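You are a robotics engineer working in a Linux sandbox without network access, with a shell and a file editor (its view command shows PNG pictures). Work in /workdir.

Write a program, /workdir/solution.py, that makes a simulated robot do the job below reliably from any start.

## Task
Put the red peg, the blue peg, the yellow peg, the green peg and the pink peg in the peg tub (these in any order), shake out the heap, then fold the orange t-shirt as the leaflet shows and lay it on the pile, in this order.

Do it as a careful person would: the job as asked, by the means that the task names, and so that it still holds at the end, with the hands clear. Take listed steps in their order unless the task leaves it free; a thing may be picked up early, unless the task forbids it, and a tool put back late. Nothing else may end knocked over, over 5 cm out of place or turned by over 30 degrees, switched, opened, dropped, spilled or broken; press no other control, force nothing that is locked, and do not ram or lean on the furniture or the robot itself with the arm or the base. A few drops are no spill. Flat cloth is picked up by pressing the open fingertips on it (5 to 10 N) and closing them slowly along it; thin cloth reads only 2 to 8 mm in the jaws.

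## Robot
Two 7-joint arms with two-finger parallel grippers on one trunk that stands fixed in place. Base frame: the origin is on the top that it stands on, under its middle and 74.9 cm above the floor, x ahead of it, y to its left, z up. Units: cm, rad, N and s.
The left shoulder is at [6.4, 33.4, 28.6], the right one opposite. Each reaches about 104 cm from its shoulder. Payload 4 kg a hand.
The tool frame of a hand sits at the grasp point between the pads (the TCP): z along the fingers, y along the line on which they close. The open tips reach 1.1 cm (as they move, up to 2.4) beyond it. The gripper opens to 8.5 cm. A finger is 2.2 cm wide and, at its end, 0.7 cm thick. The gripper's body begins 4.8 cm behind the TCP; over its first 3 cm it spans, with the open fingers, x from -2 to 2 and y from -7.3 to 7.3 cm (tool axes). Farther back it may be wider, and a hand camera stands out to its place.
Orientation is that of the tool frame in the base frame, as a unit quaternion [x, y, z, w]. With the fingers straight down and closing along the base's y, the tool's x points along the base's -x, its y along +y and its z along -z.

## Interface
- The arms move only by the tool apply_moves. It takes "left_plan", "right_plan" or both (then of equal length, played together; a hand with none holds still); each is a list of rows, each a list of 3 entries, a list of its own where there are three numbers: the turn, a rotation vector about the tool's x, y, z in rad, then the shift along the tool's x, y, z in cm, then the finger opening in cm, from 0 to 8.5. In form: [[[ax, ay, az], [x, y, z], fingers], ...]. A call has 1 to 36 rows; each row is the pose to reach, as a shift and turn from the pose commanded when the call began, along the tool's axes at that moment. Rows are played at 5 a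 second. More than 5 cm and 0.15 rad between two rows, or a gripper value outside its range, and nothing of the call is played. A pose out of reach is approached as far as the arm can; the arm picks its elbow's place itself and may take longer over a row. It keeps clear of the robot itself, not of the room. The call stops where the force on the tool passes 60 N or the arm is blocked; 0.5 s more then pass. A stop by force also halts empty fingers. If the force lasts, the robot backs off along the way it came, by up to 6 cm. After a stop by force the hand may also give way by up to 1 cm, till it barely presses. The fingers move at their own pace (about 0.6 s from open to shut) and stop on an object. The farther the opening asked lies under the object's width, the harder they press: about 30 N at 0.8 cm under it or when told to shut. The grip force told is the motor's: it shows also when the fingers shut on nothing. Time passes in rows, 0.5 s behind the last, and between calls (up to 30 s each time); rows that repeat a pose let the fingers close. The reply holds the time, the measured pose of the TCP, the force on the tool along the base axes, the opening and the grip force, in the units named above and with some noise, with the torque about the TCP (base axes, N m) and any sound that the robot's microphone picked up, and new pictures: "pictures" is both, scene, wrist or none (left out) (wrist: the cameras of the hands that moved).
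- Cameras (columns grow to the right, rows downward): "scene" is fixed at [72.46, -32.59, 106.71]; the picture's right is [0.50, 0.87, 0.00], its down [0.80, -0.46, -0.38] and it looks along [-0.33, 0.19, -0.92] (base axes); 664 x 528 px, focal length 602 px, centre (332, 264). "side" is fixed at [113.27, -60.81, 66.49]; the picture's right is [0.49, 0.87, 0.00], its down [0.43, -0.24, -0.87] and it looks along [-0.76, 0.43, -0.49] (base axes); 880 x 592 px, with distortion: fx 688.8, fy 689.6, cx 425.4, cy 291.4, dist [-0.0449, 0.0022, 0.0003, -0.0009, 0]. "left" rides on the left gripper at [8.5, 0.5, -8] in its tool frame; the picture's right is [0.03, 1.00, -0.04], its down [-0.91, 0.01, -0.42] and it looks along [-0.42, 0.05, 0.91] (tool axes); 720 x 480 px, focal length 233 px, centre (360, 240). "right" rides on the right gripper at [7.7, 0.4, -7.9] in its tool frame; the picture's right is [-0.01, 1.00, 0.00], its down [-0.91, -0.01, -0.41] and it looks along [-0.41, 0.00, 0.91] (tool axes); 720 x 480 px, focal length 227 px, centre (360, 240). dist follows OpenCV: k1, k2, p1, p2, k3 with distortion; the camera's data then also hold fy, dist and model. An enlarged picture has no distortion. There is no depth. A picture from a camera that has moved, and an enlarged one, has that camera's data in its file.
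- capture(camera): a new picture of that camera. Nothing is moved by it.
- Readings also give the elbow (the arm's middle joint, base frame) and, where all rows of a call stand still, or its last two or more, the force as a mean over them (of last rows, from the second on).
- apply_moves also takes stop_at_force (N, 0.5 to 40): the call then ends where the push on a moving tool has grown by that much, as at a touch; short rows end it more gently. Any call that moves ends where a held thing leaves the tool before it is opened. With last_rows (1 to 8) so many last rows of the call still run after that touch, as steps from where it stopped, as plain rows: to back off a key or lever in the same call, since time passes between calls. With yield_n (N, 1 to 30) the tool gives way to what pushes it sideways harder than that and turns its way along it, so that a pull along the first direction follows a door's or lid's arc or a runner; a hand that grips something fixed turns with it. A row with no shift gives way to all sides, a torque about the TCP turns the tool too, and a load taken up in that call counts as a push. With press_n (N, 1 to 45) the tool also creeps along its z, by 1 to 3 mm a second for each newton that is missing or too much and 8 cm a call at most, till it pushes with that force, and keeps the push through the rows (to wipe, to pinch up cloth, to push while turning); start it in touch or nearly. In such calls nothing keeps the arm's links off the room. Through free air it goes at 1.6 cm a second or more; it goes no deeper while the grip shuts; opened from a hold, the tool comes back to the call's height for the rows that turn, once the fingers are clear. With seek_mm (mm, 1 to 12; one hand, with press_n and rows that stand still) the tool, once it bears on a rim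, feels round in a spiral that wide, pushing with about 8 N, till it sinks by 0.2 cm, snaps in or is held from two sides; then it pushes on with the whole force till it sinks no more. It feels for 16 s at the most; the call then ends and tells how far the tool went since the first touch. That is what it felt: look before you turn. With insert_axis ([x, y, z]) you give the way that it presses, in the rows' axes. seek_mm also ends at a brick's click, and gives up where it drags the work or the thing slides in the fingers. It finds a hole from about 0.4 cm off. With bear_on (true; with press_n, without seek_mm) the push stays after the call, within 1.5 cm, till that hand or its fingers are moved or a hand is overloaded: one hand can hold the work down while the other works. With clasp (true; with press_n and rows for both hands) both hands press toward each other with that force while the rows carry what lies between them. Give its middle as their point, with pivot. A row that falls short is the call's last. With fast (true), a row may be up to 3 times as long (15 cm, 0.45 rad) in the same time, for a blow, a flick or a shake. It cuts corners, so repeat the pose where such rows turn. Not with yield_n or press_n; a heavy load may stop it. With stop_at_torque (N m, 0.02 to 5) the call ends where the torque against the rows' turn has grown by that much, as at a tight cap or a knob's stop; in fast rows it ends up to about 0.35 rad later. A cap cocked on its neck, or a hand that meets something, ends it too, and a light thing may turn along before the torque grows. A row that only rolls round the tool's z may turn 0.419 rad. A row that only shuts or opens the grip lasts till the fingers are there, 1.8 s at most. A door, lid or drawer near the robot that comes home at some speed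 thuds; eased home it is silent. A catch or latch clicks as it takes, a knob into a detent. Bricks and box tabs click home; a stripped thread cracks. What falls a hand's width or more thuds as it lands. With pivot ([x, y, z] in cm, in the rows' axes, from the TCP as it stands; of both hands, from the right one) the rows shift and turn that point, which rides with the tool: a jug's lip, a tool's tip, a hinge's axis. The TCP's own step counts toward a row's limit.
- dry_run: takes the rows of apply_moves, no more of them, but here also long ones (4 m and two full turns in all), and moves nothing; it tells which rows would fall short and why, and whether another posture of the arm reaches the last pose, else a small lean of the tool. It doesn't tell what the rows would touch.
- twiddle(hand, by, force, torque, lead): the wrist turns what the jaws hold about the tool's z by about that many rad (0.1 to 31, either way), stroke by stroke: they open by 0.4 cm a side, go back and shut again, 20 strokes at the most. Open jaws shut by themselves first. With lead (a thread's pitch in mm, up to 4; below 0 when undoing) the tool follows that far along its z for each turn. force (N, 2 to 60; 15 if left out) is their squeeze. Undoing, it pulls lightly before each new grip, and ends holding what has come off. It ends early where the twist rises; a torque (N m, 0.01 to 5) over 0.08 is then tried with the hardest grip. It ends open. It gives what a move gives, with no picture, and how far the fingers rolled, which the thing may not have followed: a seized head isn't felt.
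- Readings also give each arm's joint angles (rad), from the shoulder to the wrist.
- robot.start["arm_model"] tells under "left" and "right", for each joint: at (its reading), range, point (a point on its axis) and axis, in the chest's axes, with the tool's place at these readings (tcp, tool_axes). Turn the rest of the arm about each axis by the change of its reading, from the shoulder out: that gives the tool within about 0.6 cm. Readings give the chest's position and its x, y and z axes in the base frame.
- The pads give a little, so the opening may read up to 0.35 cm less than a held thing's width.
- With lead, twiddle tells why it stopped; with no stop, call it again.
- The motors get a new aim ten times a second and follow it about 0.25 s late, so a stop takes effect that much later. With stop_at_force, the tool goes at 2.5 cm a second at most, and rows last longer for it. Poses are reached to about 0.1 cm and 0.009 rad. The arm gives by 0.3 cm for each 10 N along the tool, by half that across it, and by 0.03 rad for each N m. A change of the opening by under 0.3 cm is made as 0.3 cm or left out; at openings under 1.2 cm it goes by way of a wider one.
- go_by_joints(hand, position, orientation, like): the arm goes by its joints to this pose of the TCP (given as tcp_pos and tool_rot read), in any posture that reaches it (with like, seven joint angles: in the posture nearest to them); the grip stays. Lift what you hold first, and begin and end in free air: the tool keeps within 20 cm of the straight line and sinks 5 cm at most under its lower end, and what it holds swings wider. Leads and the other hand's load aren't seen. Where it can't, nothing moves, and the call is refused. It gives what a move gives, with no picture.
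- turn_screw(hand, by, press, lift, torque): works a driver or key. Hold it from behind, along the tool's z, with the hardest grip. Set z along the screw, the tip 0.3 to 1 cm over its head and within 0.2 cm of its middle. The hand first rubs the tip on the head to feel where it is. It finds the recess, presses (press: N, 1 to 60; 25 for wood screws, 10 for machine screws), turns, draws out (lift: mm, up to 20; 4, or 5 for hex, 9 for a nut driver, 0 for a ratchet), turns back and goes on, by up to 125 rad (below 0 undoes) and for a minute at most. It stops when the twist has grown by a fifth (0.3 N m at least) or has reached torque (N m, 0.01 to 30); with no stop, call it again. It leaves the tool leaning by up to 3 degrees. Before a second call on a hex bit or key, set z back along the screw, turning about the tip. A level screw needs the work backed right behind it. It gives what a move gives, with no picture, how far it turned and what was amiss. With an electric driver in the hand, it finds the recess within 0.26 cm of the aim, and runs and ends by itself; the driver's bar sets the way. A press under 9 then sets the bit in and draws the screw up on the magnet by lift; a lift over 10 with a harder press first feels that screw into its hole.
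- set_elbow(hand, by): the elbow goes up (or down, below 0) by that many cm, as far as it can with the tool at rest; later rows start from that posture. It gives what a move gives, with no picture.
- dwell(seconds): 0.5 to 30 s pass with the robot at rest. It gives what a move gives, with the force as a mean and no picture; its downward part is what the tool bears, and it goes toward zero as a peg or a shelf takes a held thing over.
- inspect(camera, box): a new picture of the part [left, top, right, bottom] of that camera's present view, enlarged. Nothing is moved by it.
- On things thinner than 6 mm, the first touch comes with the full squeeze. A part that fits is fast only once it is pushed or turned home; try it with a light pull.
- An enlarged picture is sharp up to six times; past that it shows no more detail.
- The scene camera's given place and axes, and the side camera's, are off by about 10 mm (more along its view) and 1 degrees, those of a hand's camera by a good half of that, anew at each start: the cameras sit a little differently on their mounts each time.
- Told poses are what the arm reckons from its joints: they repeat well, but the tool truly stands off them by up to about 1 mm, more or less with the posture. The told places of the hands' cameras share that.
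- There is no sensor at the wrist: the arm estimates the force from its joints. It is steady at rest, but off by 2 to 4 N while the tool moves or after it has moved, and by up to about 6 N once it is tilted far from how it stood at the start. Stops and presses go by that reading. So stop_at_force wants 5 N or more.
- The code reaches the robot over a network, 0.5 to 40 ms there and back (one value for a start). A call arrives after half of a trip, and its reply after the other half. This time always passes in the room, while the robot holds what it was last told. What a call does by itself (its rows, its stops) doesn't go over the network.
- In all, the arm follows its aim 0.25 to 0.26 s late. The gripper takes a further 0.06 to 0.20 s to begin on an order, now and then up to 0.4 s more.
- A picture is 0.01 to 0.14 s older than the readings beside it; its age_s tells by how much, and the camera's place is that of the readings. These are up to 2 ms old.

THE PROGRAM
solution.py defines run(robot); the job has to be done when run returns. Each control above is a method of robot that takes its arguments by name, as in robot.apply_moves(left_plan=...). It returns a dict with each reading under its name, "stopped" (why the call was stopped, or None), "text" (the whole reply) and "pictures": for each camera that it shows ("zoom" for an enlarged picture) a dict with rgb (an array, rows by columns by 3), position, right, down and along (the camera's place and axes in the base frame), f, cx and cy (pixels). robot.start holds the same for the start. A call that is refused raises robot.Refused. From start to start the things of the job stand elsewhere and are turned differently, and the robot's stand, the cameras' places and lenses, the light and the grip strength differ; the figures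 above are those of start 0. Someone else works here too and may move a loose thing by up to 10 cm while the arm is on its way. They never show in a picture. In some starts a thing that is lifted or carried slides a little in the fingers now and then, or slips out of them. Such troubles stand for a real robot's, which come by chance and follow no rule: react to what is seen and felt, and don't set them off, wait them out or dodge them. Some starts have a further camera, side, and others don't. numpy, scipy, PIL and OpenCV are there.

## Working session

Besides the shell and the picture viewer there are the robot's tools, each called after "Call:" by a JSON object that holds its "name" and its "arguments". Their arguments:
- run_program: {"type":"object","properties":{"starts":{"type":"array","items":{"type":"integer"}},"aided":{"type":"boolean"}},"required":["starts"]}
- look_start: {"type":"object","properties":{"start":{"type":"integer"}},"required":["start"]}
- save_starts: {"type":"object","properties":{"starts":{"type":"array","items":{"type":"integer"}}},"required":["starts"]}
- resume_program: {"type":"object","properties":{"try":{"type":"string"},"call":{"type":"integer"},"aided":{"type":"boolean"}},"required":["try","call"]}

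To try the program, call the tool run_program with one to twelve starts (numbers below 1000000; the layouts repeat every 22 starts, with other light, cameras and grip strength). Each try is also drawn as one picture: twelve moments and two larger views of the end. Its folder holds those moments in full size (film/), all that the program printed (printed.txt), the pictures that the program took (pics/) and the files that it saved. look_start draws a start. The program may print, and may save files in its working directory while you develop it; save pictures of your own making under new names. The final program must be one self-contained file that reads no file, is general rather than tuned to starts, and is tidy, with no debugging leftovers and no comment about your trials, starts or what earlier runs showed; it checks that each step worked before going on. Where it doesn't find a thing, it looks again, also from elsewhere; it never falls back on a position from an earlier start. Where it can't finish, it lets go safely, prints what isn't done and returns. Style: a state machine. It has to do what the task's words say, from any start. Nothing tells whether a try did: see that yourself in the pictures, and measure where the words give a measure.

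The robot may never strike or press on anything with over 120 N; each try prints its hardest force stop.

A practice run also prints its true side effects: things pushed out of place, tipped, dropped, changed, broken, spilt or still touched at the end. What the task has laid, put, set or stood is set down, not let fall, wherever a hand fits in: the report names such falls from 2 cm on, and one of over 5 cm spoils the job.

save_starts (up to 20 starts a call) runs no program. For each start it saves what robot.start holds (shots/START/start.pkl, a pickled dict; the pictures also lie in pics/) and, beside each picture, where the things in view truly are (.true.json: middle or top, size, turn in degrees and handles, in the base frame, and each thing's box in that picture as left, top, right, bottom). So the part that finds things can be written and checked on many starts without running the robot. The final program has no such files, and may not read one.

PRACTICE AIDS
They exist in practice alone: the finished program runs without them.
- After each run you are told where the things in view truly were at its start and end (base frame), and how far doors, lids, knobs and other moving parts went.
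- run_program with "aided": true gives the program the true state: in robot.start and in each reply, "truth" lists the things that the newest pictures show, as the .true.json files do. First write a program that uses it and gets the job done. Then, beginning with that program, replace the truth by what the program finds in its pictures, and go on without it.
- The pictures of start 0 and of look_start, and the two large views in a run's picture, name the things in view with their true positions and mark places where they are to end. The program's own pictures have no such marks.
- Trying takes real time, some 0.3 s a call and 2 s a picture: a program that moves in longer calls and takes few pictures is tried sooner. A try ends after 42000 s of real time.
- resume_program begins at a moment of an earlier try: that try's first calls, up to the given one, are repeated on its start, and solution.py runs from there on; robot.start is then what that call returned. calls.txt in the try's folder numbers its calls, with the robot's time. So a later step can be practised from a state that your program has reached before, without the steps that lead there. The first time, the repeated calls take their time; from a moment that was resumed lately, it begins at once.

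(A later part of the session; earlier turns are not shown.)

```bash
cd /workdir && cat dev/src/20_view.py dev/src/22_eyes.py dev/src/25_room.py
```

```text
# ---------------------------------------------------------------- pictures

class Grid:
    """Square cells on the table, indexed [ahead, left] in a frame at their middle."""

    def __init__(self, frame, size, cell):
        self.frame, self.cell = frame, cell
        self.shape = tuple(int(round(s / cell)) for s in size)
        self.middle = (np.array(self.shape) - 1) / 2
        self.xy = self.place(np.stack(np.indices(self.shape), -1))

    def place(self, index):
        return self.frame.world((np.asarray(index) - self.middle) * self.cell)

    def index(self, xy):
        return self.frame.local(np.asarray(xy)[..., :2]) / self.cell + self.middle

    def at(self, cells, xy):
        index = np.clip(np.rint(self.index(xy)), 0, np.array(self.shape) - 1).astype(int)
        return cells[index[..., 0], index[..., 1]]

    def area(self, mask):
        return np.count_nonzero(mask) * self.cell ** 2

    def depth(self, mask):
        """How far each cell lies inside the mask; below zero outside it."""
        inner, outer = (cv2.distanceTransform(m.astype(np.uint8), cv2.DIST_L2, 5) for m in (mask, ~mask))
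        return (np.minimum(inner, 1e4) - np.minimum(outer, 1e4)) * self.cell

    def opened(self, mask, radius):
        return self.depth(self.depth(mask) > radius) >= -radius

    def closed(self, mask, radius):
        return self.depth(self.depth(mask) >= -radius) > radius

    def blobs(self, mask, least):
        """The mask's connected parts of at least that area, the largest first."""
        _, labels, stats, _ = cv2.connectedComponentsWithStats(mask.astype(np.uint8), connectivity=4)
        areas = stats[1:, cv2.CC_STAT_AREA] * self.cell ** 2
        return [labels == k + 1 for k in np.argsort(-areas) if areas[k] >= least]

    def convex(self, mask):
        hull = cv2.convexHull(cv2.findNonZero(mask.astype(np.uint8)))
        return cv2.fillConvexPoly(np.zeros(self.shape, np.uint8), hull, 1) > 0

    def box(self, frame, size):
        return (np.abs(frame.local(self.xy)) <= np.asarray(size) / 2).all(-1)

    def rectangle(self, mask):
        """The tightest rectangle round the mask: a frame along its longer side, and its size."""
        a, b, c, _ = self.place(cv2.boxPoints(cv2.minAreaRect(np.argwhere(mask).astype(np.float32))))
        long, short = sorted((b - a, c - b), key=norm, reverse=True)
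        return Frame((a + c) / 2, float(angle_of(long))), np.array([norm(long), norm(short)]) + self.cell


class View:
    """One picture. Its tones are log(red/green), log(blue/green) and log(green), less the table's."""

    def __init__(self, picture, hand, tint=None):
        self.hand = hand
        self.rgb = np.ascontiguousarray(picture["rgb"], np.uint8)
        self.position = np.asarray(picture["position"], float)
        self.axes = np.array([picture["right"], picture["down"], picture["along"]], float)
        self.told = self.position, self.axes
        self.focal = float(picture["f"])
        self.centre = np.array([picture["cx"], picture["cy"]]) - 0.5
        red, green, blue = cv2.split(cv2.log(cv2.GaussianBlur(self.rgb.astype(np.float32), (0, 0), 0.7) + 4))
        self.tones = cv2.merge([red - green, blue - green, green])
        self.tint = self._table_tone(self._main_tint() if tint is None else tint)
        self.tones -= self.tint.astype(np.float32)

    def _main_tint(self):
        """The greenest of the colours that cover much of the space before the robot."""
        tones = self.sample(xyz(np.stack(np.mgrid[0:100, -45:50], -1), 0.0)).reshape(-1, 3)
        tones = tones[tones[:, 2] > 4.1]
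        edges = np.arange(-0.6, 0.3, 0.01)
        counts = ndimage.gaussian_filter(np.histogram2d(tones[:, 0], tones[:, 1], [edges, edges])[0], 1.5)
        peaks = np.argwhere((counts == ndimage.maximum_filter(counts, 7)) & (counts >= 0.3 * counts.max()))
        return np.array([*edges[peaks[0]], 5.2])

    def _table_tone(self, guess):
        tones = self.tones[::5, ::5].reshape(-1, 3)
        tones = tones[(norm(tones[:, :2] - guess[:2]) < 0.04) & (tones[:, 2] > 4.1)]
        return np.median(tones, 0) if len(tones) > 300 else guess

    def corrected(self, errors):
        """Apply this camera's shift (cm) and turn (degrees) from where it is told to be."""
        error, (position, axes) = errors[HANDS.index(self.hand)], self.told
        self.position = position + error[:3] @ axes
        self.axes = Rotation.from_rotvec(np.radians(error[3:])).as_matrix() @ axes
        return self

    def marks(self):
        """Rays, in the camera's axes, to spots that can be told apart, and their descriptions."""
        sift = cv2.SIFT_create(1200, contrastThreshold=0.015)
        spots, looks = sift.detectAndCompute(cv2.cvtColor(self.rgb, cv2.COLOR_RGB2GRAY), None)
        return unit(xyz((np.reshape([spot.pt for spot in spots], (-1, 2)) - 0.25 - self.centre) / self.focal, 1.0)), looks

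    def pixels(self, points):
        seen = (points - self.position) @ self.axes.T
        flat = seen[..., :2] / np.maximum(seen[..., 2:], 0.5)
        return np.clip(flat * self.focal + self.centre, -9, 9999).astype(np.float32)

    def sample(self, points):
        """The tones at a sheet of points; not a number where they are out of the picture."""
        return cv2.remap(self.tones, self.pixels(points), None, cv2.INTER_LINEAR,
                         borderMode=cv2.BORDER_CONSTANT, borderValue=(np.nan,) * 3)


WHITE = np.array([0.13, 0.06])


def is_table(tones):
    return (np.hypot(tones[..., 0], 0.7 * tones[..., 1]) < 0.06) & (np.abs(tones[..., 2] + 0.25) < 0.6)


def is_pale(tones):
    return (np.hypot(tones[..., 0] - WHITE[0], 0.7 * (tones[..., 1] - WHITE[1])) < 0.11) & ~is_table(tones)


def is_lit(tones):
    return tones[..., 2] > -0.8


def hue_and_strength(tones):
    colour = tones[..., :2] - WHITE
    return np.degrees(angle_of(colour)), norm(colour)


def is_orange(tones):
    hue, _ = hue_and_strength(tones)
    return (tones[..., 0] > 0.36) & (hue > -62) & (hue < 2)


class Eyes:
    """The hand cameras, with what their own pictures tell of how they sit on their brackets."""

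    def __init__(self, arms):
        self.arms = arms
        self.tint = dict.fromkeys(HANDS)
        self.error = np.zeros((2, 6))

    def take(self, hand):
        view = View(self.arms.call("capture", camera=hand)["pictures"][hand], hand, self.tint[hand])
        self.tint[hand] = view.tint if self.tint[hand] is None else self.tint[hand]
        return view.corrected(self.error)

    def enlarge(self, view, points):
        """A sharper picture of the part of a view that shows the points."""
        pixels, size = view.pixels(points), view.rgb.shape[1::-1]
        low, high = np.clip(pixels.min(0) - 8, 0, size), np.clip(pixels.max(0) + 8, 0, size)
        reply = self.arms.call("inspect", camera=view.hand, box=[int(v) for v in (*low, *high)])
        return View(reply["pictures"]["zoom"], view.hand, view.tint).corrected(self.error)

    def calibrate(self, views):
        """Shift and turn each camera on its bracket till the rays to marks seen in two views meet."""
        marks = [view.marks() for view in views]
        pairs = [(i, j, *marks[i][0][best.queryIdx], *marks[j][0][best.trainIdx])
                 for i, j in itertools.combinations(range(len(views)), 2) if min(len(marks[i][0]), len(marks[j][0])) > 2
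                 for best, second in cv2.BFMatcher().knnMatch(marks[i][1], marks[j][1], k=2)
                 if best.distance < 0.8 * second.distance]

        def misses(error, pairs):
            for view in views:
                view.corrected(error.reshape(2, 6))
            places, axes = np.array([v.position for v in views]), np.array([v.axes for v in views])
            i, j = pairs[:, :2].astype(int).T
            a, b = np.einsum("ni,nij->nj", pairs[:, 2:5], axes[i]), np.einsum("ni,nij->nj", pairs[:, 5:], axes[j])
            base, normal = places[j] - places[i], np.cross(a, b)
            depths = np.stack([(np.cross(base, ray) * normal).sum(1) for ray in (b, a)], 1) / (norm(normal)[:, None] ** 2 + 1e-9)
            sound = (depths.min(1) > 18) & (depths.max(1) < 250) & (norm(normal) > 0.1)
            return views[0].focal * (base * unit(normal)).sum(1) / (norm(depths) + 1e-9), sound

        def residuals(error, scale):
            miss = misses(error, pairs)[0]
            return np.r_[np.sign(miss) * np.sqrt(np.log1p((miss / scale) ** 2)), error / 0.6]

        pairs = np.reshape(pairs, (-1, 8))
        miss, sound = misses(self.error, pairs)
        pairs = pairs[sound & (np.abs(miss) < 12)]
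        for scale in (3.0, 1.0, 0.4) if len(pairs) > 60 else ():
            self.error = least_squares(residuals, self.error.ravel(), args=(scale,)).x.reshape(2, 6)
        for view in views:
            view.corrected(self.error)


# ---------------------------------------------------------------- the things on the table

LEAFLET, LEAFLET_TOP, LEAFLET_RIDGE = (42.0, 19.3), 26.5, 3.7
PILE_BOARD, PILE, PILE_TOP = (26.0, 21.0), (22.9, 18.9), 5.1
PEG_BOARD, BOARD_TOP = (32.0, 17.0), 0.9
TUB, TUB_FLOOR, TUB_TOP = (14.0, 11.0), 1.3, 4.5
PEG_LENGTH, PEG_TOP = 7.4, 1.2
# Each peg's hue, and by how much its colour stands out at the least.
PEG_COLOURS = {"red": (-3, 0.3), "pink": (27, 0.17), "blue": (130, 0.33), "green": (-148, 0.3), "yellow": (-84, 0.16)}
POSTS = ((0.0, 0.0), (6.0, 33.0), (6.0, -33.0))


def fit_rectangle(grid, inside, outside, size, angles):
    """The frame in which a rectangle best covers `inside` and is ringed by `outside`, and how well."""
    cells = np.rint(np.asarray(size)[::-1] / grid.cell / 2 - 0.5).astype(int) * 2 + 1
    wider = cells + 2 * round(2.0 / grid.cell)
    maps = np.dstack([inside, outside]).astype(np.float32)
    fits = []
    for angle in angles:
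        turn = cv2.getRotationMatrix2D(tuple(grid.middle[::-1]), -math.degrees(angle - grid.frame.angle), 1)
        turned = cv2.warpAffine(maps, turn, grid.shape[::-1])
        core, whole = (cv2.boxFilter(turned, -1, tuple(map(int, n)), normalize=False, borderType=cv2.BORDER_CONSTANT)
                       for n in (cells, wider))
        score = core[..., 0] / cells.prod() + 0.5 * (whole - core)[..., 1] / (wider.prod() - cells.prod())
        best = np.argwhere(score >= score.max() - 1e-3)
        best = best[norm(best - best[0]) * grid.cell < 4].mean(0)
        fits.append((Frame(Frame(grid.frame.origin, angle).world((best - grid.middle) * grid.cell), angle),
                     score.max() / 1.5))
    return max(fits, key=lambda fit: fit[1])


class Room:
    """The table and what stands on it."""

    def __init__(self):
        self.grid = Grid(Frame(np.array([45.0, 0.0]), 0.0), (190, 190), 1.0)
        self.table = -0.4
        self.top = np.ones(self.grid.shape, bool)
        self.bare = self.top
        self.leaflet = self.pile = self.board = self.tub = self.heap = None
        self.update()

    def survey(self, views):
        """Find the table's top, and each thing by the patch of the top that it hides in every view."""
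        grid = self.grid

        def share(test, height):
            tones = [view.sample(xyz(grid.xy, self.table + height)) for view in views]
            return sum(test(t) & is_lit(t) for t in tones) / np.maximum(sum(is_lit(t) for t in tones), 1)

        green = share(is_table, 0.0)
        parts = grid.blobs(grid.opened(green > 0.55, 2.0), 150)
        if not parts:
            return False
        joined = grid.blobs(grid.closed(np.any(parts, 0), 3.0) | grid.opened(green > 0.2, 2.0), 150)[0]
        self.top = grid.box(*grid.rectangle(np.any(parts, 0) & joined))
        self.bare = grid.opened(green > 0, 1.5) & self.top
        hidden = self.top & ~self.bare
        heaps = grid.blobs((share(is_orange, 2.0) > 0.7) & hidden, 60)
        self.heap = grid.xy[heaps[0]].mean(0) if heaps else None
        pale, heap = share(is_pale, 3.5), heaps[0] if heaps else 0
        looks = {PEG_BOARD: 1 - 0.25 * pale, PILE_BOARD: 0.75 + 0.25 * pale, LEAFLET: 0.75 + 0.25 * pale}

        def explain(left, sizes):
            choices = [(0.0, {})]
            for size in sizes:
                frame, score = fit_rectangle(grid, left * looks[size], self.bare, size, np.radians(np.arange(0, 180, 4)))
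                if score > 0.6:
                    rest, frames = explain(left * ~grid.box(frame, size), sizes - {size})
                    choices.append((score + rest, {size: frame, **frames}))
            return max(choices, key=lambda choice: choice[0])

        self.board, self.pile, self.leaflet = map(explain(hidden * (1 - 0.5 * heap), set(looks))[1].get, looks)
        if self.leaflet:
            self.leaflet = self._fit_leaflet(views)
        if self.board:
            ends = [Frame(self.board.world((s * 10.0, 0)), self.board.angle + math.pi / 2) for s in (1, -1)]
            self.tub = max(ends, key=lambda end: pale[grid.box(end, TUB)].mean())
        self.update()
        return all(thing is not None for thing in (self.leaflet, self.pile, self.board, self.heap))

    def _fit_leaflet(self, views):
        """The frame, near the one found, in which the least of the table shows through the leaflet's edges."""
        gable = np.array([(0, -LEAFLET[1] / 2, 0), (0, LEAFLET_RIDGE, LEAFLET_TOP), (0, LEAFLET[1] / 2, 0)])
        near, far = (gable + (end * LEAFLET[0] / 2, 0, self.table) for end in (-1, 1))
        edges = np.linspace(np.r_[near, near[:2], far[:2]], np.r_[far, near[1:], far[1:]], 12).reshape(-1, 3)
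        frames = [Frame(self.leaflet.world((u, v)), self.leaflet.angle + deg(turn) + flip) for u, v, turn, flip
                  in itertools.product(range(-7, 8), range(-3, 4), (-4, -2, 0, 2, 4), (0, math.pi))]
        points = np.array([xyz(frame.world(edges[:, :2]), edges[:, 2]) for frame in frames])
        return frames[np.argmin(sum(is_table(view.sample(points)).sum(1) for view in views)
                                + [0.3 * norm(frame.origin - self.leaflet.origin) for frame in frames])]

    def update(self):
        """Work out the heights of things, the distances from them and the space left for cloth."""
        grid = self.grid
        self.floor = np.zeros(grid.shape)
        if self.board:
            self.floor[grid.box(self.board, PEG_BOARD)] = BOARD_TOP
        self.heights = np.zeros(grid.shape)
        if self.pile:
            self.heights[grid.box(self.pile, PILE_BOARD)] = BOARD_TOP
            self.heights[grid.box(self.pile, PILE)] = PILE_TOP
        if self.tub:
            self.heights[grid.box(self.tub, TUB)] = TUB_TOP
        if self.leaflet:
            side, half = self.leaflet.local(grid.xy)[..., 1], LEAFLET[1] / 2 + 1
            roof = np.interp(side, [-half, LEAFLET_RIDGE - 1, LEAFLET_RIDGE + 1, half], [1, LEAFLET_TOP, LEAFLET_TOP, 1])
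            self.heights = np.where(grid.box(self.leaflet, np.add(LEAFLET, 1)), roof, self.heights)
        posts = np.min([norm(grid.xy - post) for post in POSTS], 0)
        self.clear = np.minimum(grid.depth(self.heights == 0), posts - 6.0)
        self.inland = grid.depth(self.top)
        self.levels = np.array([h for h in np.arange(2.0, LEAFLET_TOP + 1, 2.5) if (self.heights >= h).any()])
        self.gaps = np.dstack([np.zeros(grid.shape + (0,))] + [over(grid.depth(self.heights < h), 0.5) for h in self.levels])

    def distance(self, points):
        """How far points are from the things on the table and from the trunk."""
        rise = over(points[..., 2:] - self.table - self.levels)
        things = np.hypot(self.grid.at(self.gaps, points), rise).min(-1, initial=99.0)
        return np.minimum(things, norm(points[..., :2]) - np.where(points[..., 2] < 14, 5.5, 3.5))

    def surface(self, xy):
        return self.table + BOARD_TOP * (np.abs(self.board.local(xy)) < np.add(PEG_BOARD, 0.4) / 2).all(-1)

    def highest(self, xy, within):
        """The height of the tallest thing near any of these places."""
        near = self.grid.at(self.gaps, xy).reshape(-1, len(self.levels) or 1).min(0, initial=99.0) < within
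        return self.table + max([0.0, *self.levels[near[:len(self.levels)]]])


def find_pile(view, room):
    """The pile's frame, pointing to its collar; None if it does not show."""
    grid = Grid(room.pile, (56, 56), 0.25)
    tones = view.sample(xyz(grid.xy, room.table + PILE_TOP - 0.8))
    cream = is_pale(tones) & (tones[..., 2] > -0.25)
    patches = grid.blobs(grid.opened(grid.closed(cream, 0.5), 2.0), 200)
    if not patches:
        return None
    patch = min(patches, key=lambda p: norm(grid.xy[p].mean(0) - room.pile.origin))
    cream &= norm(tones[..., :2] - np.median(tones[patch], 0)[:2]) < 0.06
    frame = room.pile
    for turns in (np.arange(-36, 37, 6), np.arange(-4, 5)):
        frame, score = fit_rectangle(grid, cream, ~cream, np.subtract(PILE, 1.2), frame.angle + np.radians(turns))
    if score < 0.75:
        return None
    shade = cv2.morphologyEx(cv2.GaussianBlur(np.nan_to_num(tones[..., 2]), (0, 0), 1.5), cv2.MORPH_BLACKHAT,
                             np.ones((17, 17), np.uint8))
    return max((replace(frame, angle=frame.angle + a) for a in (0, math.pi)),
               key=lambda f: shade[grid.box(replace(f, origin=f.world((6.5, 0))), (7, 11))].mean())


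def find_tub(view, room):
    """The tub's frame, along its longer side; None if it does not show."""
    grid = Grid(room.tub, (40, 40), 0.2)
    tones = view.sample(xyz(grid.xy, room.table + TUB_TOP))
    wood = (tones[..., 0] > 0.14) & (tones[..., 0] < 0.36) & is_lit(tones) & grid.box(room.board, PEG_BOARD)
    if grid.area(wood) < 20:
        return None
    steel = is_pale(tones) & is_lit(tones) & (tones[..., 1] > np.percentile(tones[wood, 1], 30) + 0.11)
    steel = ndimage.binary_fill_holes(grid.closed(grid.opened(steel, 0.25), 0.8))
    unsure = ~steel & (~is_lit(tones) | (hue_and_strength(tones)[1] > 0.45))
    frame = room.tub
    for turns in (np.arange(-90, 90, 6), np.arange(-4, 5)):
        frame, score = fit_rectangle(grid, steel + 0.6 * unsure, ~steel, TUB, frame.angle + np.radians(turns))
    return frame if score > 0.8 else None


def find_board(view, room):
    """The peg board's frame, more exactly than the survey gave it."""
    grid = Grid(room.board, (56, 42), 0.2)
    tones = view.sample(xyz(grid.xy, room.table + BOARD_TOP))
    wood, frame = (tones[..., 0] > 0.1) & (tones[..., 2] > -0.45), room.board
    for turns in (np.arange(-12, 13, 3), np.arange(-2, 2.1, 0.5)):
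        frame, score = fit_rectangle(grid, wood | grid.box(room.tub, np.subtract(TUB, 2)), ~wood, PEG_BOARD,
                                     frame.angle + np.radians(turns))
    return frame if score > 0.75 else room.board


@dataclass
class Peg:
    colour: str
    frame: Frame
    foot: float
    length: float


def find_pegs(view, room, grid):
    """The best match outside the tub for each peg: a narrow patch that has more of its colour than what is round it."""
    tones = view.sample(xyz(grid.xy, room.table + 1.3))
    colours = np.nan_to_num(tones[..., :2] - WHITE).astype(np.float32)
    usable = (tones[..., 2] + np.maximum(over(tones[..., 0]), tones[..., 1]) > -0.75) & (room.grid.at(room.inland, grid.xy) > -2)
    usable &= ~grid.box(room.leaflet, LEAFLET) & ~grid.box(room.tub, TUB) & (norm(grid.xy - room.heap) > 14)
    wood = colours[usable & grid.box(room.board, PEG_BOARD)]
    wood = np.median(wood, 0) if len(wood) * grid.cell ** 2 > 40 else np.zeros(2)
    disc = cv2.getStructuringElement(cv2.MORPH_ELLIPSE, (round(1.8 / grid.cell) * 2 + 1,) * 2)
    found = []
    for colour, (hue, least) in PEG_COLOURS.items():
        rise = cv2.morphologyEx(over(colours @ along(deg(hue)), over(wood @ along(deg(hue)))), cv2.MORPH_TOPHAT, disc)
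        rise *= usable & (unit(colours) @ along(deg(hue)) > 0.7)
        for patch in grid.blobs(grid.closed(rise > 0.6 * least, 0.4), 2.5):
            peak = np.percentile(rise[patch], 85)
            blob = grid.blobs(grid.closed(patch & (rise > 0.45 * peak), 0.4), 0)[0]
            frame, size = grid.rectangle(blob)
            tone = np.median(colours[patch & (rise >= peak)], 0)
            off = abs(wrap(angle_of(tone) - deg(hue)))
            fits = 3.5 < size[0] < 9.8 and 0.8 < size[1] < 3.6 and room.grid.at(room.top, frame.origin)
            if fits and peak > least and off < deg(30):
                spread = grid.xy[blob] - grid.xy[blob].mean(0)
                frame.angle = float(angle_of(np.linalg.eigh(spread.T @ spread)[1][:, 1]))
                frame.origin = frame.world((0, frame.local(grid.xy[grid.convex(blob)].mean(0))[1]))
                levels = room.surface(frame.world([(-3, 0), (0, 0), (3, 0)]))
                foot = float(max(levels[1], levels[::2].mean()))
                scale = (view.position[2] - foot - 0.6 * PEG_TOP) / (view.position[2] - room.table - 1.3)
                frame.origin = view.position[:2] + (frame.origin - view.position[:2]) * scale
                doubt = abs(size[0] - PEG_LENGTH) + 5 * off + 2 * abs(math.log(norm(tone) / (0.42 if colour == "pink" else 0.75)))
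                found.append((doubt, Peg(colour, frame, foot, size[0])))
    pegs = {}
    for _, peg in sorted(found, key=lambda match: match[0]):
        if peg.colour not in pegs and all((np.abs(p.frame.local(peg.frame.origin)) > (3, 1)).any() for p in pegs.values()):
            pegs[peg.colour] = peg
    return pegs


def peg_grip(peg, others, room):
    """Where along a peg to grip it, how wide, and from what level, so that the fingers come down on nothing else."""
    grips = []
    for shift, opening in itertools.product(np.arange(-2.4, 2.5, 0.8), (4.0, 3.0)):
        beside = np.linspace(0.9, opening / 2 + 1.0, 4)
        fingers = peg.frame.world(list(itertools.product(shift + np.array([-1.4, 0, 1.4]), np.r_[beside, -beside])))
        level = max(peg.foot, room.surface(fingers).max())
        things = [(room.tub, TUB)] + [(other.frame, (PEG_LENGTH, 1.9)) for other in others]
        blocked = sum((np.abs(frame.local(fingers)) < np.divide(size, 2)).all(-1).sum() for frame, size in things)
        grips.append((4 * (level - peg.foot) + 0.5 * abs(shift) + 0.6 * (opening < 4) + 0.7 * blocked, shift, opening, level))
    return min(grips)[1:]
```

```bash
cd /workdir && cat dev/src/30_shirt.py dev/src/35_layout.py dev/src/40_cloth.py
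```

```text
# ---------------------------------------------------------------- the shirt

# The flat shirt in its own frame: from the middle of the hem toward the collar, and to the left.
HEM, ARMPIT, LOWER_CUFF, CUFF, SHOULDER_TIP, NECK = (
    np.array(p) for p in ((0, 15.35), (25.3, 15.35), (24.2, 18.3), (33.3, 23.0), (37.5, 15.35), (41.0, 6.0)))
MIRROR = np.array([1.0, -1.0])
HALF_OUTLINE = np.array([HEM, ARMPIT, LOWER_CUFF, CUFF, SHOULDER_TIP, (39.0, 9.0), NECK, (39.8, 2.0)])
OUTLINE = np.concatenate([HALF_OUTLINE, HALF_OUTLINE[::-1] * MIRROR])
DIAGONAL = 51.0


def walk(polygon, step):
    """Points at even steps round a polygon, and the way inward from each."""
    closed = np.r_[polygon, polygon[:1]]
    gone = np.r_[0, np.cumsum(norm(np.diff(closed, axis=0)))]
    points = np.stack([np.interp(np.arange(0, gone[-1], step), gone, c) for c in closed.T], -1)
    forward = unit(np.roll(points, -1, 0) - np.roll(points, 1, 0))
    return points, across(forward) * np.sign((across(points) * forward).sum())


RIM, RIM_INWARD = walk(OUTLINE, 1.0)
RIM_STITCHED = (RIM[:, 0] < 0.1) | (np.abs(RIM[:, 1]) > LOWER_CUFF[1]) & (RIM[:, 0] < CUFF[0])


@dataclass
class Spot:
    """A place to pinch the cloth, and the way into the cloth from there."""
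    at: np.ndarray
    inward: np.ndarray
    opening: float = 4.2
    slack: float = deg(90)
    thickness: float = 0.0


class Shirt:
    """The shirt as it lies in one view."""

    def __init__(self, view, room, grid, height=0.5):
        self.grid = grid
        self.tones = view.sample(xyz(grid.xy, room.table + height))
        hue, strength = hue_and_strength(self.tones)
        allowed = room.grid.at((room.heights < PILE_TOP + 0.1) & (room.inland > -0.5), grid.xy)
        if room.leaflet:
            allowed &= ~grid.box(room.leaflet, np.subtract(LEAFLET, 3))
        orange = grid.opened(is_orange(self.tones) & (self.tones[..., 2] > -2.2) & allowed, 0.3)
        yellow = (np.abs(hue + 78) < 20) & (strength > 0.45) & (self.tones[..., 2] > -0.3) & allowed
        parts = grid.blobs(grid.closed(orange, 0.5), 60)
        self.found = bool(parts)
        if self.found:
            self.sun = yellow & grid.closed(parts[0], 4.0)
            self.mask = ndimage.binary_fill_holes(grid.blobs(grid.closed(parts[0] | self.sun, 0.5), 60)[0])
            self.points, self.face_up = grid.xy[self.mask], grid.area(self.sun) > 3
            self.centre, self.area = self.points.mean(0), grid.area(self.mask)
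            edge = cv2.findContours(self.mask.astype(np.uint8), cv2.RETR_EXTERNAL, cv2.CHAIN_APPROX_NONE)[0][0]
            self.outline = grid.place(edge[:, 0, ::-1])

    def stitching(self, points, inward):
        """How clearly a line of stitches runs beside the outline at each of its points, from 0 to 1."""
        depths, beside = np.arange(0.5, 2.5, 0.1), np.arange(-1.5, 1.6, 0.25)
        patch = points[:, None, None] + depths[:, None, None] * inward[:, None, None] + beside[:, None] * across(inward)[:, None, None]
        light = ndimage.uniform_filter1d(np.nan_to_num(self.grid.at(self.tones[..., 2], patch)).mean(2), 3, 0, mode="wrap")
        groove = np.minimum(light[:, :-8], light[:, 8:]) - light[:, 4:-4]
        return np.clip((groove.max(1) - 0.025) / 0.035, 0, 1) * (np.ptp(light, axis=1) < 0.22)

    def match(self):
        """The frame in which the flat shirt's rim follows the most of this outline, and how well at each point."""
        points, inward = walk(ndimage.gaussian_filter1d(self.outline, 3, 0, mode="wrap"), 1.0)
        stitched, grid = self.stitching(points, inward), Grid(Frame(self.centre, 0.0), (90, 90), 0.5)
        nearest = cKDTree(points).query(grid.xy)[1]
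        angle = (angle_of(inward[::3])[:, None] - angle_of(RIM_INWARD)).ravel()

        def turned(local):
            return local[..., :1] * along(angle)[:, None] + local[..., 1:] * across(along(angle))[:, None]

        origin = np.repeat(points[::3], len(RIM), 0) - turned(np.tile(RIM, (len(points[::3]), 1))[:, None])[:, 0]
        for spread, count in ((1.5, 300), (1.2, 100), (1.0, 30), (0.9, 10), (0.9, 1)):
            arm = turned(RIM)
            near = grid.at(nearest, origin[:, None] + arm)
            gap = points[near] - origin[:, None] - arm
            follows = np.exp(-0.5 * (norm(gap) / spread) ** 2) * over((inward[near] * turned(RIM_INWARD)).sum(-1)) ** 4
            astray = norm(origin + 21 * along(angle) - self.centre)
            score = (follows * np.where(RIM_STITCHED, 0.5 + 1.5 * stitched[near], 1 - 0.6 * stitched[near])).sum(1) - astray
            best = np.argsort(-score)[:count]
            normal, weight = inward[near[best]], follows[best]
            slopes = np.dstack([normal, (across(arm[best]) * normal).sum(-1)])
            step = np.linalg.solve(np.einsum("hn,hni,hnj->hij", weight, slopes, slopes) + np.eye(3),
                                   np.einsum("hn,hni->hi", weight * (gap[best] * normal).sum(-1), slopes)[..., None])[..., 0]
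            origin, angle = origin[best] + step[:, :2], angle[best] + step[:, 2]
        return Frame(origin[0], float(angle[0])), weight[0]

    def spot(self, point, inset=1.6):
        """A pinch a little way in from a point of the outline."""
        inward = unit(self.points[norm(self.points - point) < 5].mean(0) - point)
        return Spot(point + inset * inward, inward)

    def farthest(self, point):
        return self.outline[np.argmax(norm(self.outline - point))]

    def outermost(self, direction):
        return self.outline[np.argmax(self.outline @ direction)]

    def corners(self, frame, angle):
        """The outermost points at that angle to the left and to the right of a frame's direction."""
        return np.array([self.outermost(along(frame.angle + side * angle)) for side in (1, -1)])

    def edge(self, start, direction):
        """Where the cloth ends on the way from a point within it."""
        ray = start + np.arange(0, 40, 0.1)[:, None] * direction
        return ray[np.argmin(self.grid.at(self.mask, ray))]

    def rectangle(self, angle):
        """The rectangle that follows the straight parts of the outline, pointing about that way, and its size."""
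        frame = Frame(self.centre, angle + wrap(self.grid.rectangle(self.mask)[0].angle - angle, math.pi / 2))
        for _ in range(2):
            spans = np.linspace(-0.33, 0.33, 9)[:, None] * np.ptp(frame.local(self.outline), axis=0)
            left, right = (frame.local([self.edge(frame.world((v, 0)), s * frame.left) for v in spans[:, 0]]) for s in (1, -1))
            top, bottom = (frame.local([self.edge(frame.world((0, u)), s * frame.ahead) for u in spans[:, 1]]) for s in (1, -1))
            high, low = np.array([top[:, 0].max(), left[:, 1].mean()]), np.array([bottom[:, 0].mean(), right[:, 1].mean()])
            frame = Frame(frame.world((high + low) / 2), frame.angle + np.polyfit(*(left + right).T, 1)[0])
        return frame, high - low


class Places:
    """Many frames on the table, so that the costs of all can be worked out at once."""

    def __init__(self, origin, angle):
        self.origin, self.angle = np.reshape(origin, (-1, 2)), np.ravel(angle)
        self.ahead = along(self.angle)

    @classmethod
    def roomy(cls, room, outline):
        """The frames within reach in which cloth of this outline has the most room."""
        xy = room.grid.xy[::2, ::2][((room.clear > 0) & (room.inland > 0))[::2, ::2]]
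        xy = xy[(xy[:, 0] > 0) & (norm(xy) < 96)]
        every = cls(np.repeat(xy, 36, 0), np.tile(np.radians(np.arange(0, 360, 10)), len(xy)))
        cost = every.crowding(room, outline) + sum(every.one_hand(point) for point in outline[::len(outline) // 4])
        best = np.argsort(cost)[:4000]
        return cls(every.origin[best], every.angle[best])

    def at(self, local, height=0.0):
        return xyz(self.origin + local[0] * self.ahead + local[1] * across(self.ahead), height)

    def crowding(self, room, outline):
        """The cost of too little room for this outline."""
        trouble = 0.25 * over(2.0, room.clear) ** 2 + 0.2 * over(2.5, room.inland) ** 2 + 0.6 * room.floor
        trouble += 0.03 * over(7.0, np.minimum(room.clear, room.inland))
        rim = walk(outline, 5.0)[0]
        return sum(room.grid.at(trouble, self.at(p)) for p in [*rim, *(rim[::3] + rim.mean(0)) / 2, rim.mean(0)])

    def one_hand(self, *points):
        return np.min([sum(strain(hand, self.at(p)) for p in points) for hand in HANDS], 0)

    def two_hands(self, local, side, height=0.0):
        """The strain with the left hand at a local point, mirrored if `side` is -1, and the right one opposite."""
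        return pair_strain(self.at((local[0], side * local[1]), height), self.at((local[0], -side * local[1]), height))

    def frame(self, k):
        return Frame(self.origin[k], float(self.angle[k]))

    def best(self, cost):
        return float(np.min(cost)), self.frame(np.argmin(cost))


FOLDED, CARRY = (22.5, 18.6), 6.6
ANOTHER_LAY = 3.0


def pile_holds():
    """The pairs of points, in the pile's frame, at which the left and the right hand could clasp its board."""
    for axis, side, offset in itertools.product((0, 1), (1, -1), (-1, 0, 1)):
        out, beside = np.eye(2)[axis], np.eye(2)[1 - axis]
        yield offset * (PILE_BOARD[1 - axis] / 2 - 3.5) * beside + np.outer([side, -side], out) * (PILE_BOARD[axis] / 2 + 0.7)


class Layout:
    """Where the shirt is best folded, and where the pile should stand while the shirt is laid on it.

    A side of 1 means that the left hand works on the left of the frame in question.
    """

    def __init__(self, room):
        self.room = room
        self.stands = self.pile_stands()
        places = Places.roomy(room, OUTLINE)
        cost = self.folding(places)
        self.benches = {side: places.best(cost + places.two_hands(CUFF, side) + places.two_hands((2, 21), side, 40))
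                        for side in (1, -1)}
        self.middle = min(self.benches.values(), key=lambda bench: bench[0])[1].world((20, 0))

    def pile_stands(self):
        """The places to which the pile could be slid, with their cost and the hands' side there, the best first."""
        pile, rest = self.room.pile, copy.copy(self.room)
        rest.pile = None
        rest.update()
        x, y, turn = (a.ravel() for a in np.mgrid[-36:37:3, -36:37:3, -60:61:15])
        stands, start = Places(pile.origin + np.c_[x, y], pile.angle + np.radians(turn)), Places(pile.origin, pile.angle)
        halfway = Places((stands.origin + pile.origin) / 2, (stands.angle + pile.angle) / 2)
        board = Frame(np.zeros(2), 0.0).corners(np.add(PILE_BOARD, 4))
        sliding = np.min([sum(pair_strain(p.at(left), p.at(right)) for p in (start, stands)) for left, right in pile_holds()], 0)
        sliding = 0.5 * sliding + 2 * (stands.crowding(rest, board) + halfway.crowding(rest, board))
        sliding = np.where(np.hypot(x, y) + np.abs(turn) > 0, sliding + 1.0 + 0.04 * np.hypot(x, y) + 0.012 * np.abs(turn), 0)
        found = []
        for side in (1, -1):
            cost = sliding + 2 * (stands.two_hands((14, CARRY), side, 30) + stands.two_hands((-9, CARRY), side, 6))
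            found += [(cost[k], stands.frame(k), side) for k in np.argsort(cost)[:400]]
        return sorted(found, key=lambda stand: stand[0])

    def in_the_way(self, stand, points):
        """Whether the pile would meet any of these points (the last axis but one) on its way to a stand."""
        pile = self.room.pile
        if norm(stand.origin - pile.origin) + abs(stand.angle - pile.angle) < 0.01:
            return np.zeros(points.shape[:-2], bool)
        frames = (stand, Frame((stand.origin + pile.origin) / 2, (stand.angle + pile.angle) / 2))
        return np.any([(np.abs(f.local(points)) < np.add(PILE_BOARD, 4) / 2).all(-1).any(-1) for f in frames], 0)

    def folding(self, places):
        """The cost of folding the shirt in these frames and of taking it to the pile from there."""
        cost = 2 * places.crowding(self.room, OUTLINE)
        for point, mirror in itertools.product((HEM, CUFF), (1, MIRROR)):
            cost += 0.5 * places.one_hand(point * mirror, (point[0], 0))
        cost += 2 * np.min([places.two_hands((1, 6), s) + places.two_hands((36, 6), s) for s in (1, -1)], 0)
        packet = np.stack([places.at(p)[:, :2] for p in itertools.product((18, 30, 42), (-10, 0, 10))], 1)
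        lifting = {side: 2 * places.two_hands((20, CARRY), -side) for side in (1, -1)}
        return cost + np.min([more + lifting[side] + 30 * self.in_the_way(stand, packet)
                              for more, stand, side in self.stands[:30] + self.stands[30::5]], 0)

    def moving_on(self, places):
        """The cost of taking the shirt by its sleeves from these frames to a better one, and of folding it there."""
        return ANOTHER_LAY + np.min([places.two_hands(CUFF, side) + cost for side, (cost, _) in self.benches.items()], 0)

# ---------------------------------------------------------------- handling cloth

class Cloth:
    """Pinches, lifts, shakes and lays cloth."""

    def __init__(self, arms, room):
        self.arms, self.room = arms, room

    def holds(self, hand):
        return self.arms.grip[hand] == 0 and self.arms.opening(hand) > 0.08

    def check_held(self, hands):
        if not all(map(self.holds, hands)):
            raise Trouble("the cloth left the fingers")

    def over_spot(self, spot, height):
        level = self.room.surface(spot.at + np.outer([-0.5, 0, 0.5], spot.inward) * spot.opening).max()
        return Way(xyz(spot.at, level + spot.thickness + height), spot.opening, float(angle_of(spot.inward)), spot.slack)

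    def pinch(self, spots, then, clearance=10.0):
        """Press the open fingertips on each spot and close them along the cloth."""
        arms = self.arms
        presses = {hand: self.over_spot(spot, 0.15) for hand, spot in spots.items()}
        arms.travel({hand: self.over_spot(spot, 5.0) for hand, spot in spots.items()}, clearance,
                    {hand: [presses[hand]] + then[hand] for hand in spots})
        arms.go({hand: [way] for hand, way in presses.items()}, then, pace=(1.8, 0.1), hold=1)
        pressed = {hand: np.r_[presses[hand].at, arms.pose(hand)[3:]] for hand in spots}
        for attempt in range(3):
            shut = {}
            for hand, pose in pressed.items():
                jaws = across(along(pose[3]))
                slide = 0.3 * pose[6] * (jaws @ spots[hand].inward) * jaws
                shut[hand] = [pose + [*slide, -0.3, 0, 0, 0, -pose[6]]]
            arms.play(shut)
            pressed = {hand: pose + [*(0.7 * spots[hand].inward), -0.12, 0, 0, 0, 0.5]
                       for hand, pose in pressed.items() if not self.holds(hand)}
            if not pressed:
                return
            if attempt < 2:
                arms.play({hand: [pose + [0, 0, 2, 0, 0, 0, 0]] * 3 + [pose] * 2 for hand, pose in pressed.items()})
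        raise Trouble("the fingers closed on nothing")

    def let_go(self, hands, opening=4.0):
        self.arms.nudge({hand: 0.3 * UP for hand in hands}, grip=opening)
        self.arms.go({hand: [Way(self.arms.tip(hand) + 7 * UP, opening, self.arms.pose(hand)[3] + math.pi / 2,
                                 tilt=deg(63), cant=deg(56))] for hand in hands})

    def swing(self, spot, target, height):
        """The ways of a pinched edge as it is folded over to a target."""
        start, level = spot.at + 0.3 * spot.opening * spot.inward, self.room.surface(spot.at)
        length = norm(target - start)
        ways = []
        for t in (0.17, 0.35, 0.55, 0.78, 1.0):
            share = 0.3 * (1 - math.cos(math.pi * t)) + 0.4 * t
            z = level + share * (self.room.table + height - level) + (0.36 * length + 0.5) * math.sin(math.pi * t)
            ways.append(Way(xyz(start + share * (target - start), z), 0.0, float(angle_of(spot.inward)),
                            min(spot.slack + deg(15), deg(90)), deg(56), deg(32 if t < 1 else 16)))
        return ways

    def folders(self, folds):
        """The cost of making these folds at once, and which hand is to make which."""
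        choices = []
        for hands in itertools.permutations(HANDS, len(folds)):
            ways = {hand: [self.over_spot(fold[0], 0.0), *self.swing(*fold)[2::2]] for hand, fold in zip(hands, folds)}
            choices.append((self.arms.cost(ways), dict(zip(hands, folds))))
        return min(choices, key=lambda choice: choice[0])

    def fold(self, folds):
        """Each hand pinches its spot, carries it over to its target and lets go at its height."""
        ways = {hand: self.swing(*fold) for hand, fold in folds.items()}
        self.pinch({hand: fold[0] for hand, fold in folds.items()}, ways)
        self.arms.go(ways, pace=(3.2, 0.13))
        self.check_held(folds)
        self.let_go(folds, 3.5)

    def line(self):
        """The middle of the two hands, the direction from the right to the left one, and their distance."""
        left, right = (self.arms.tip(hand) for hand in HANDS)
        return (left + right) / 2, float(angle_of(left - right)), float(norm(left - right))

    @staticmethod
    def abreast(start, *stops):
        """Both hands' ways through stops given like `line`, with the arms never crossing."""
        stops = [np.r_[middle, math.pi / 2 + wrap(angle - math.pi / 2), span] for middle, angle, span in (start, *stops)]
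        ways = {hand: [] for hand in HANDS}
        for a, b in zip(stops, stops[1:]):
            count = max(1, math.ceil(norm(b[:3] - a[:3]) / 22), math.ceil(abs(b[3] - a[3]) / deg(25)))
            for stop, hand in itertools.product(np.linspace(a, b, count + 1)[1:], HANDS):
                ways[hand].append(Way(stop[:3] + SIDE[hand] * xyz(along(stop[3]) * stop[4] / 2, 0.0), turn=(b[3] - a[3]) / count))
        return ways

    def stretch(self, widest):
        """Draw the hands apart till the cloth is taut."""
        middle, angle, span = self.line()
        if widest > span + 1:
            self.arms.go(self.abreast(self.line(), (middle, angle, widest)), pace=(1.2, 0.1), stop_at_force=6)
        self.check_held(HANDS)
        return self.line()[2] - 1.2

    def shake(self, hands, direction, size, times):
        beat = size * np.array([[*direction, -1.0], [*direction, -1.0], [0, 0, 0], [0, 0, 0]])
        self.arms.nudge({hand: np.tile(beat, (times, 1)) for hand in hands}, pace=(14.0, 0.3))
        self.check_held(hands)
```

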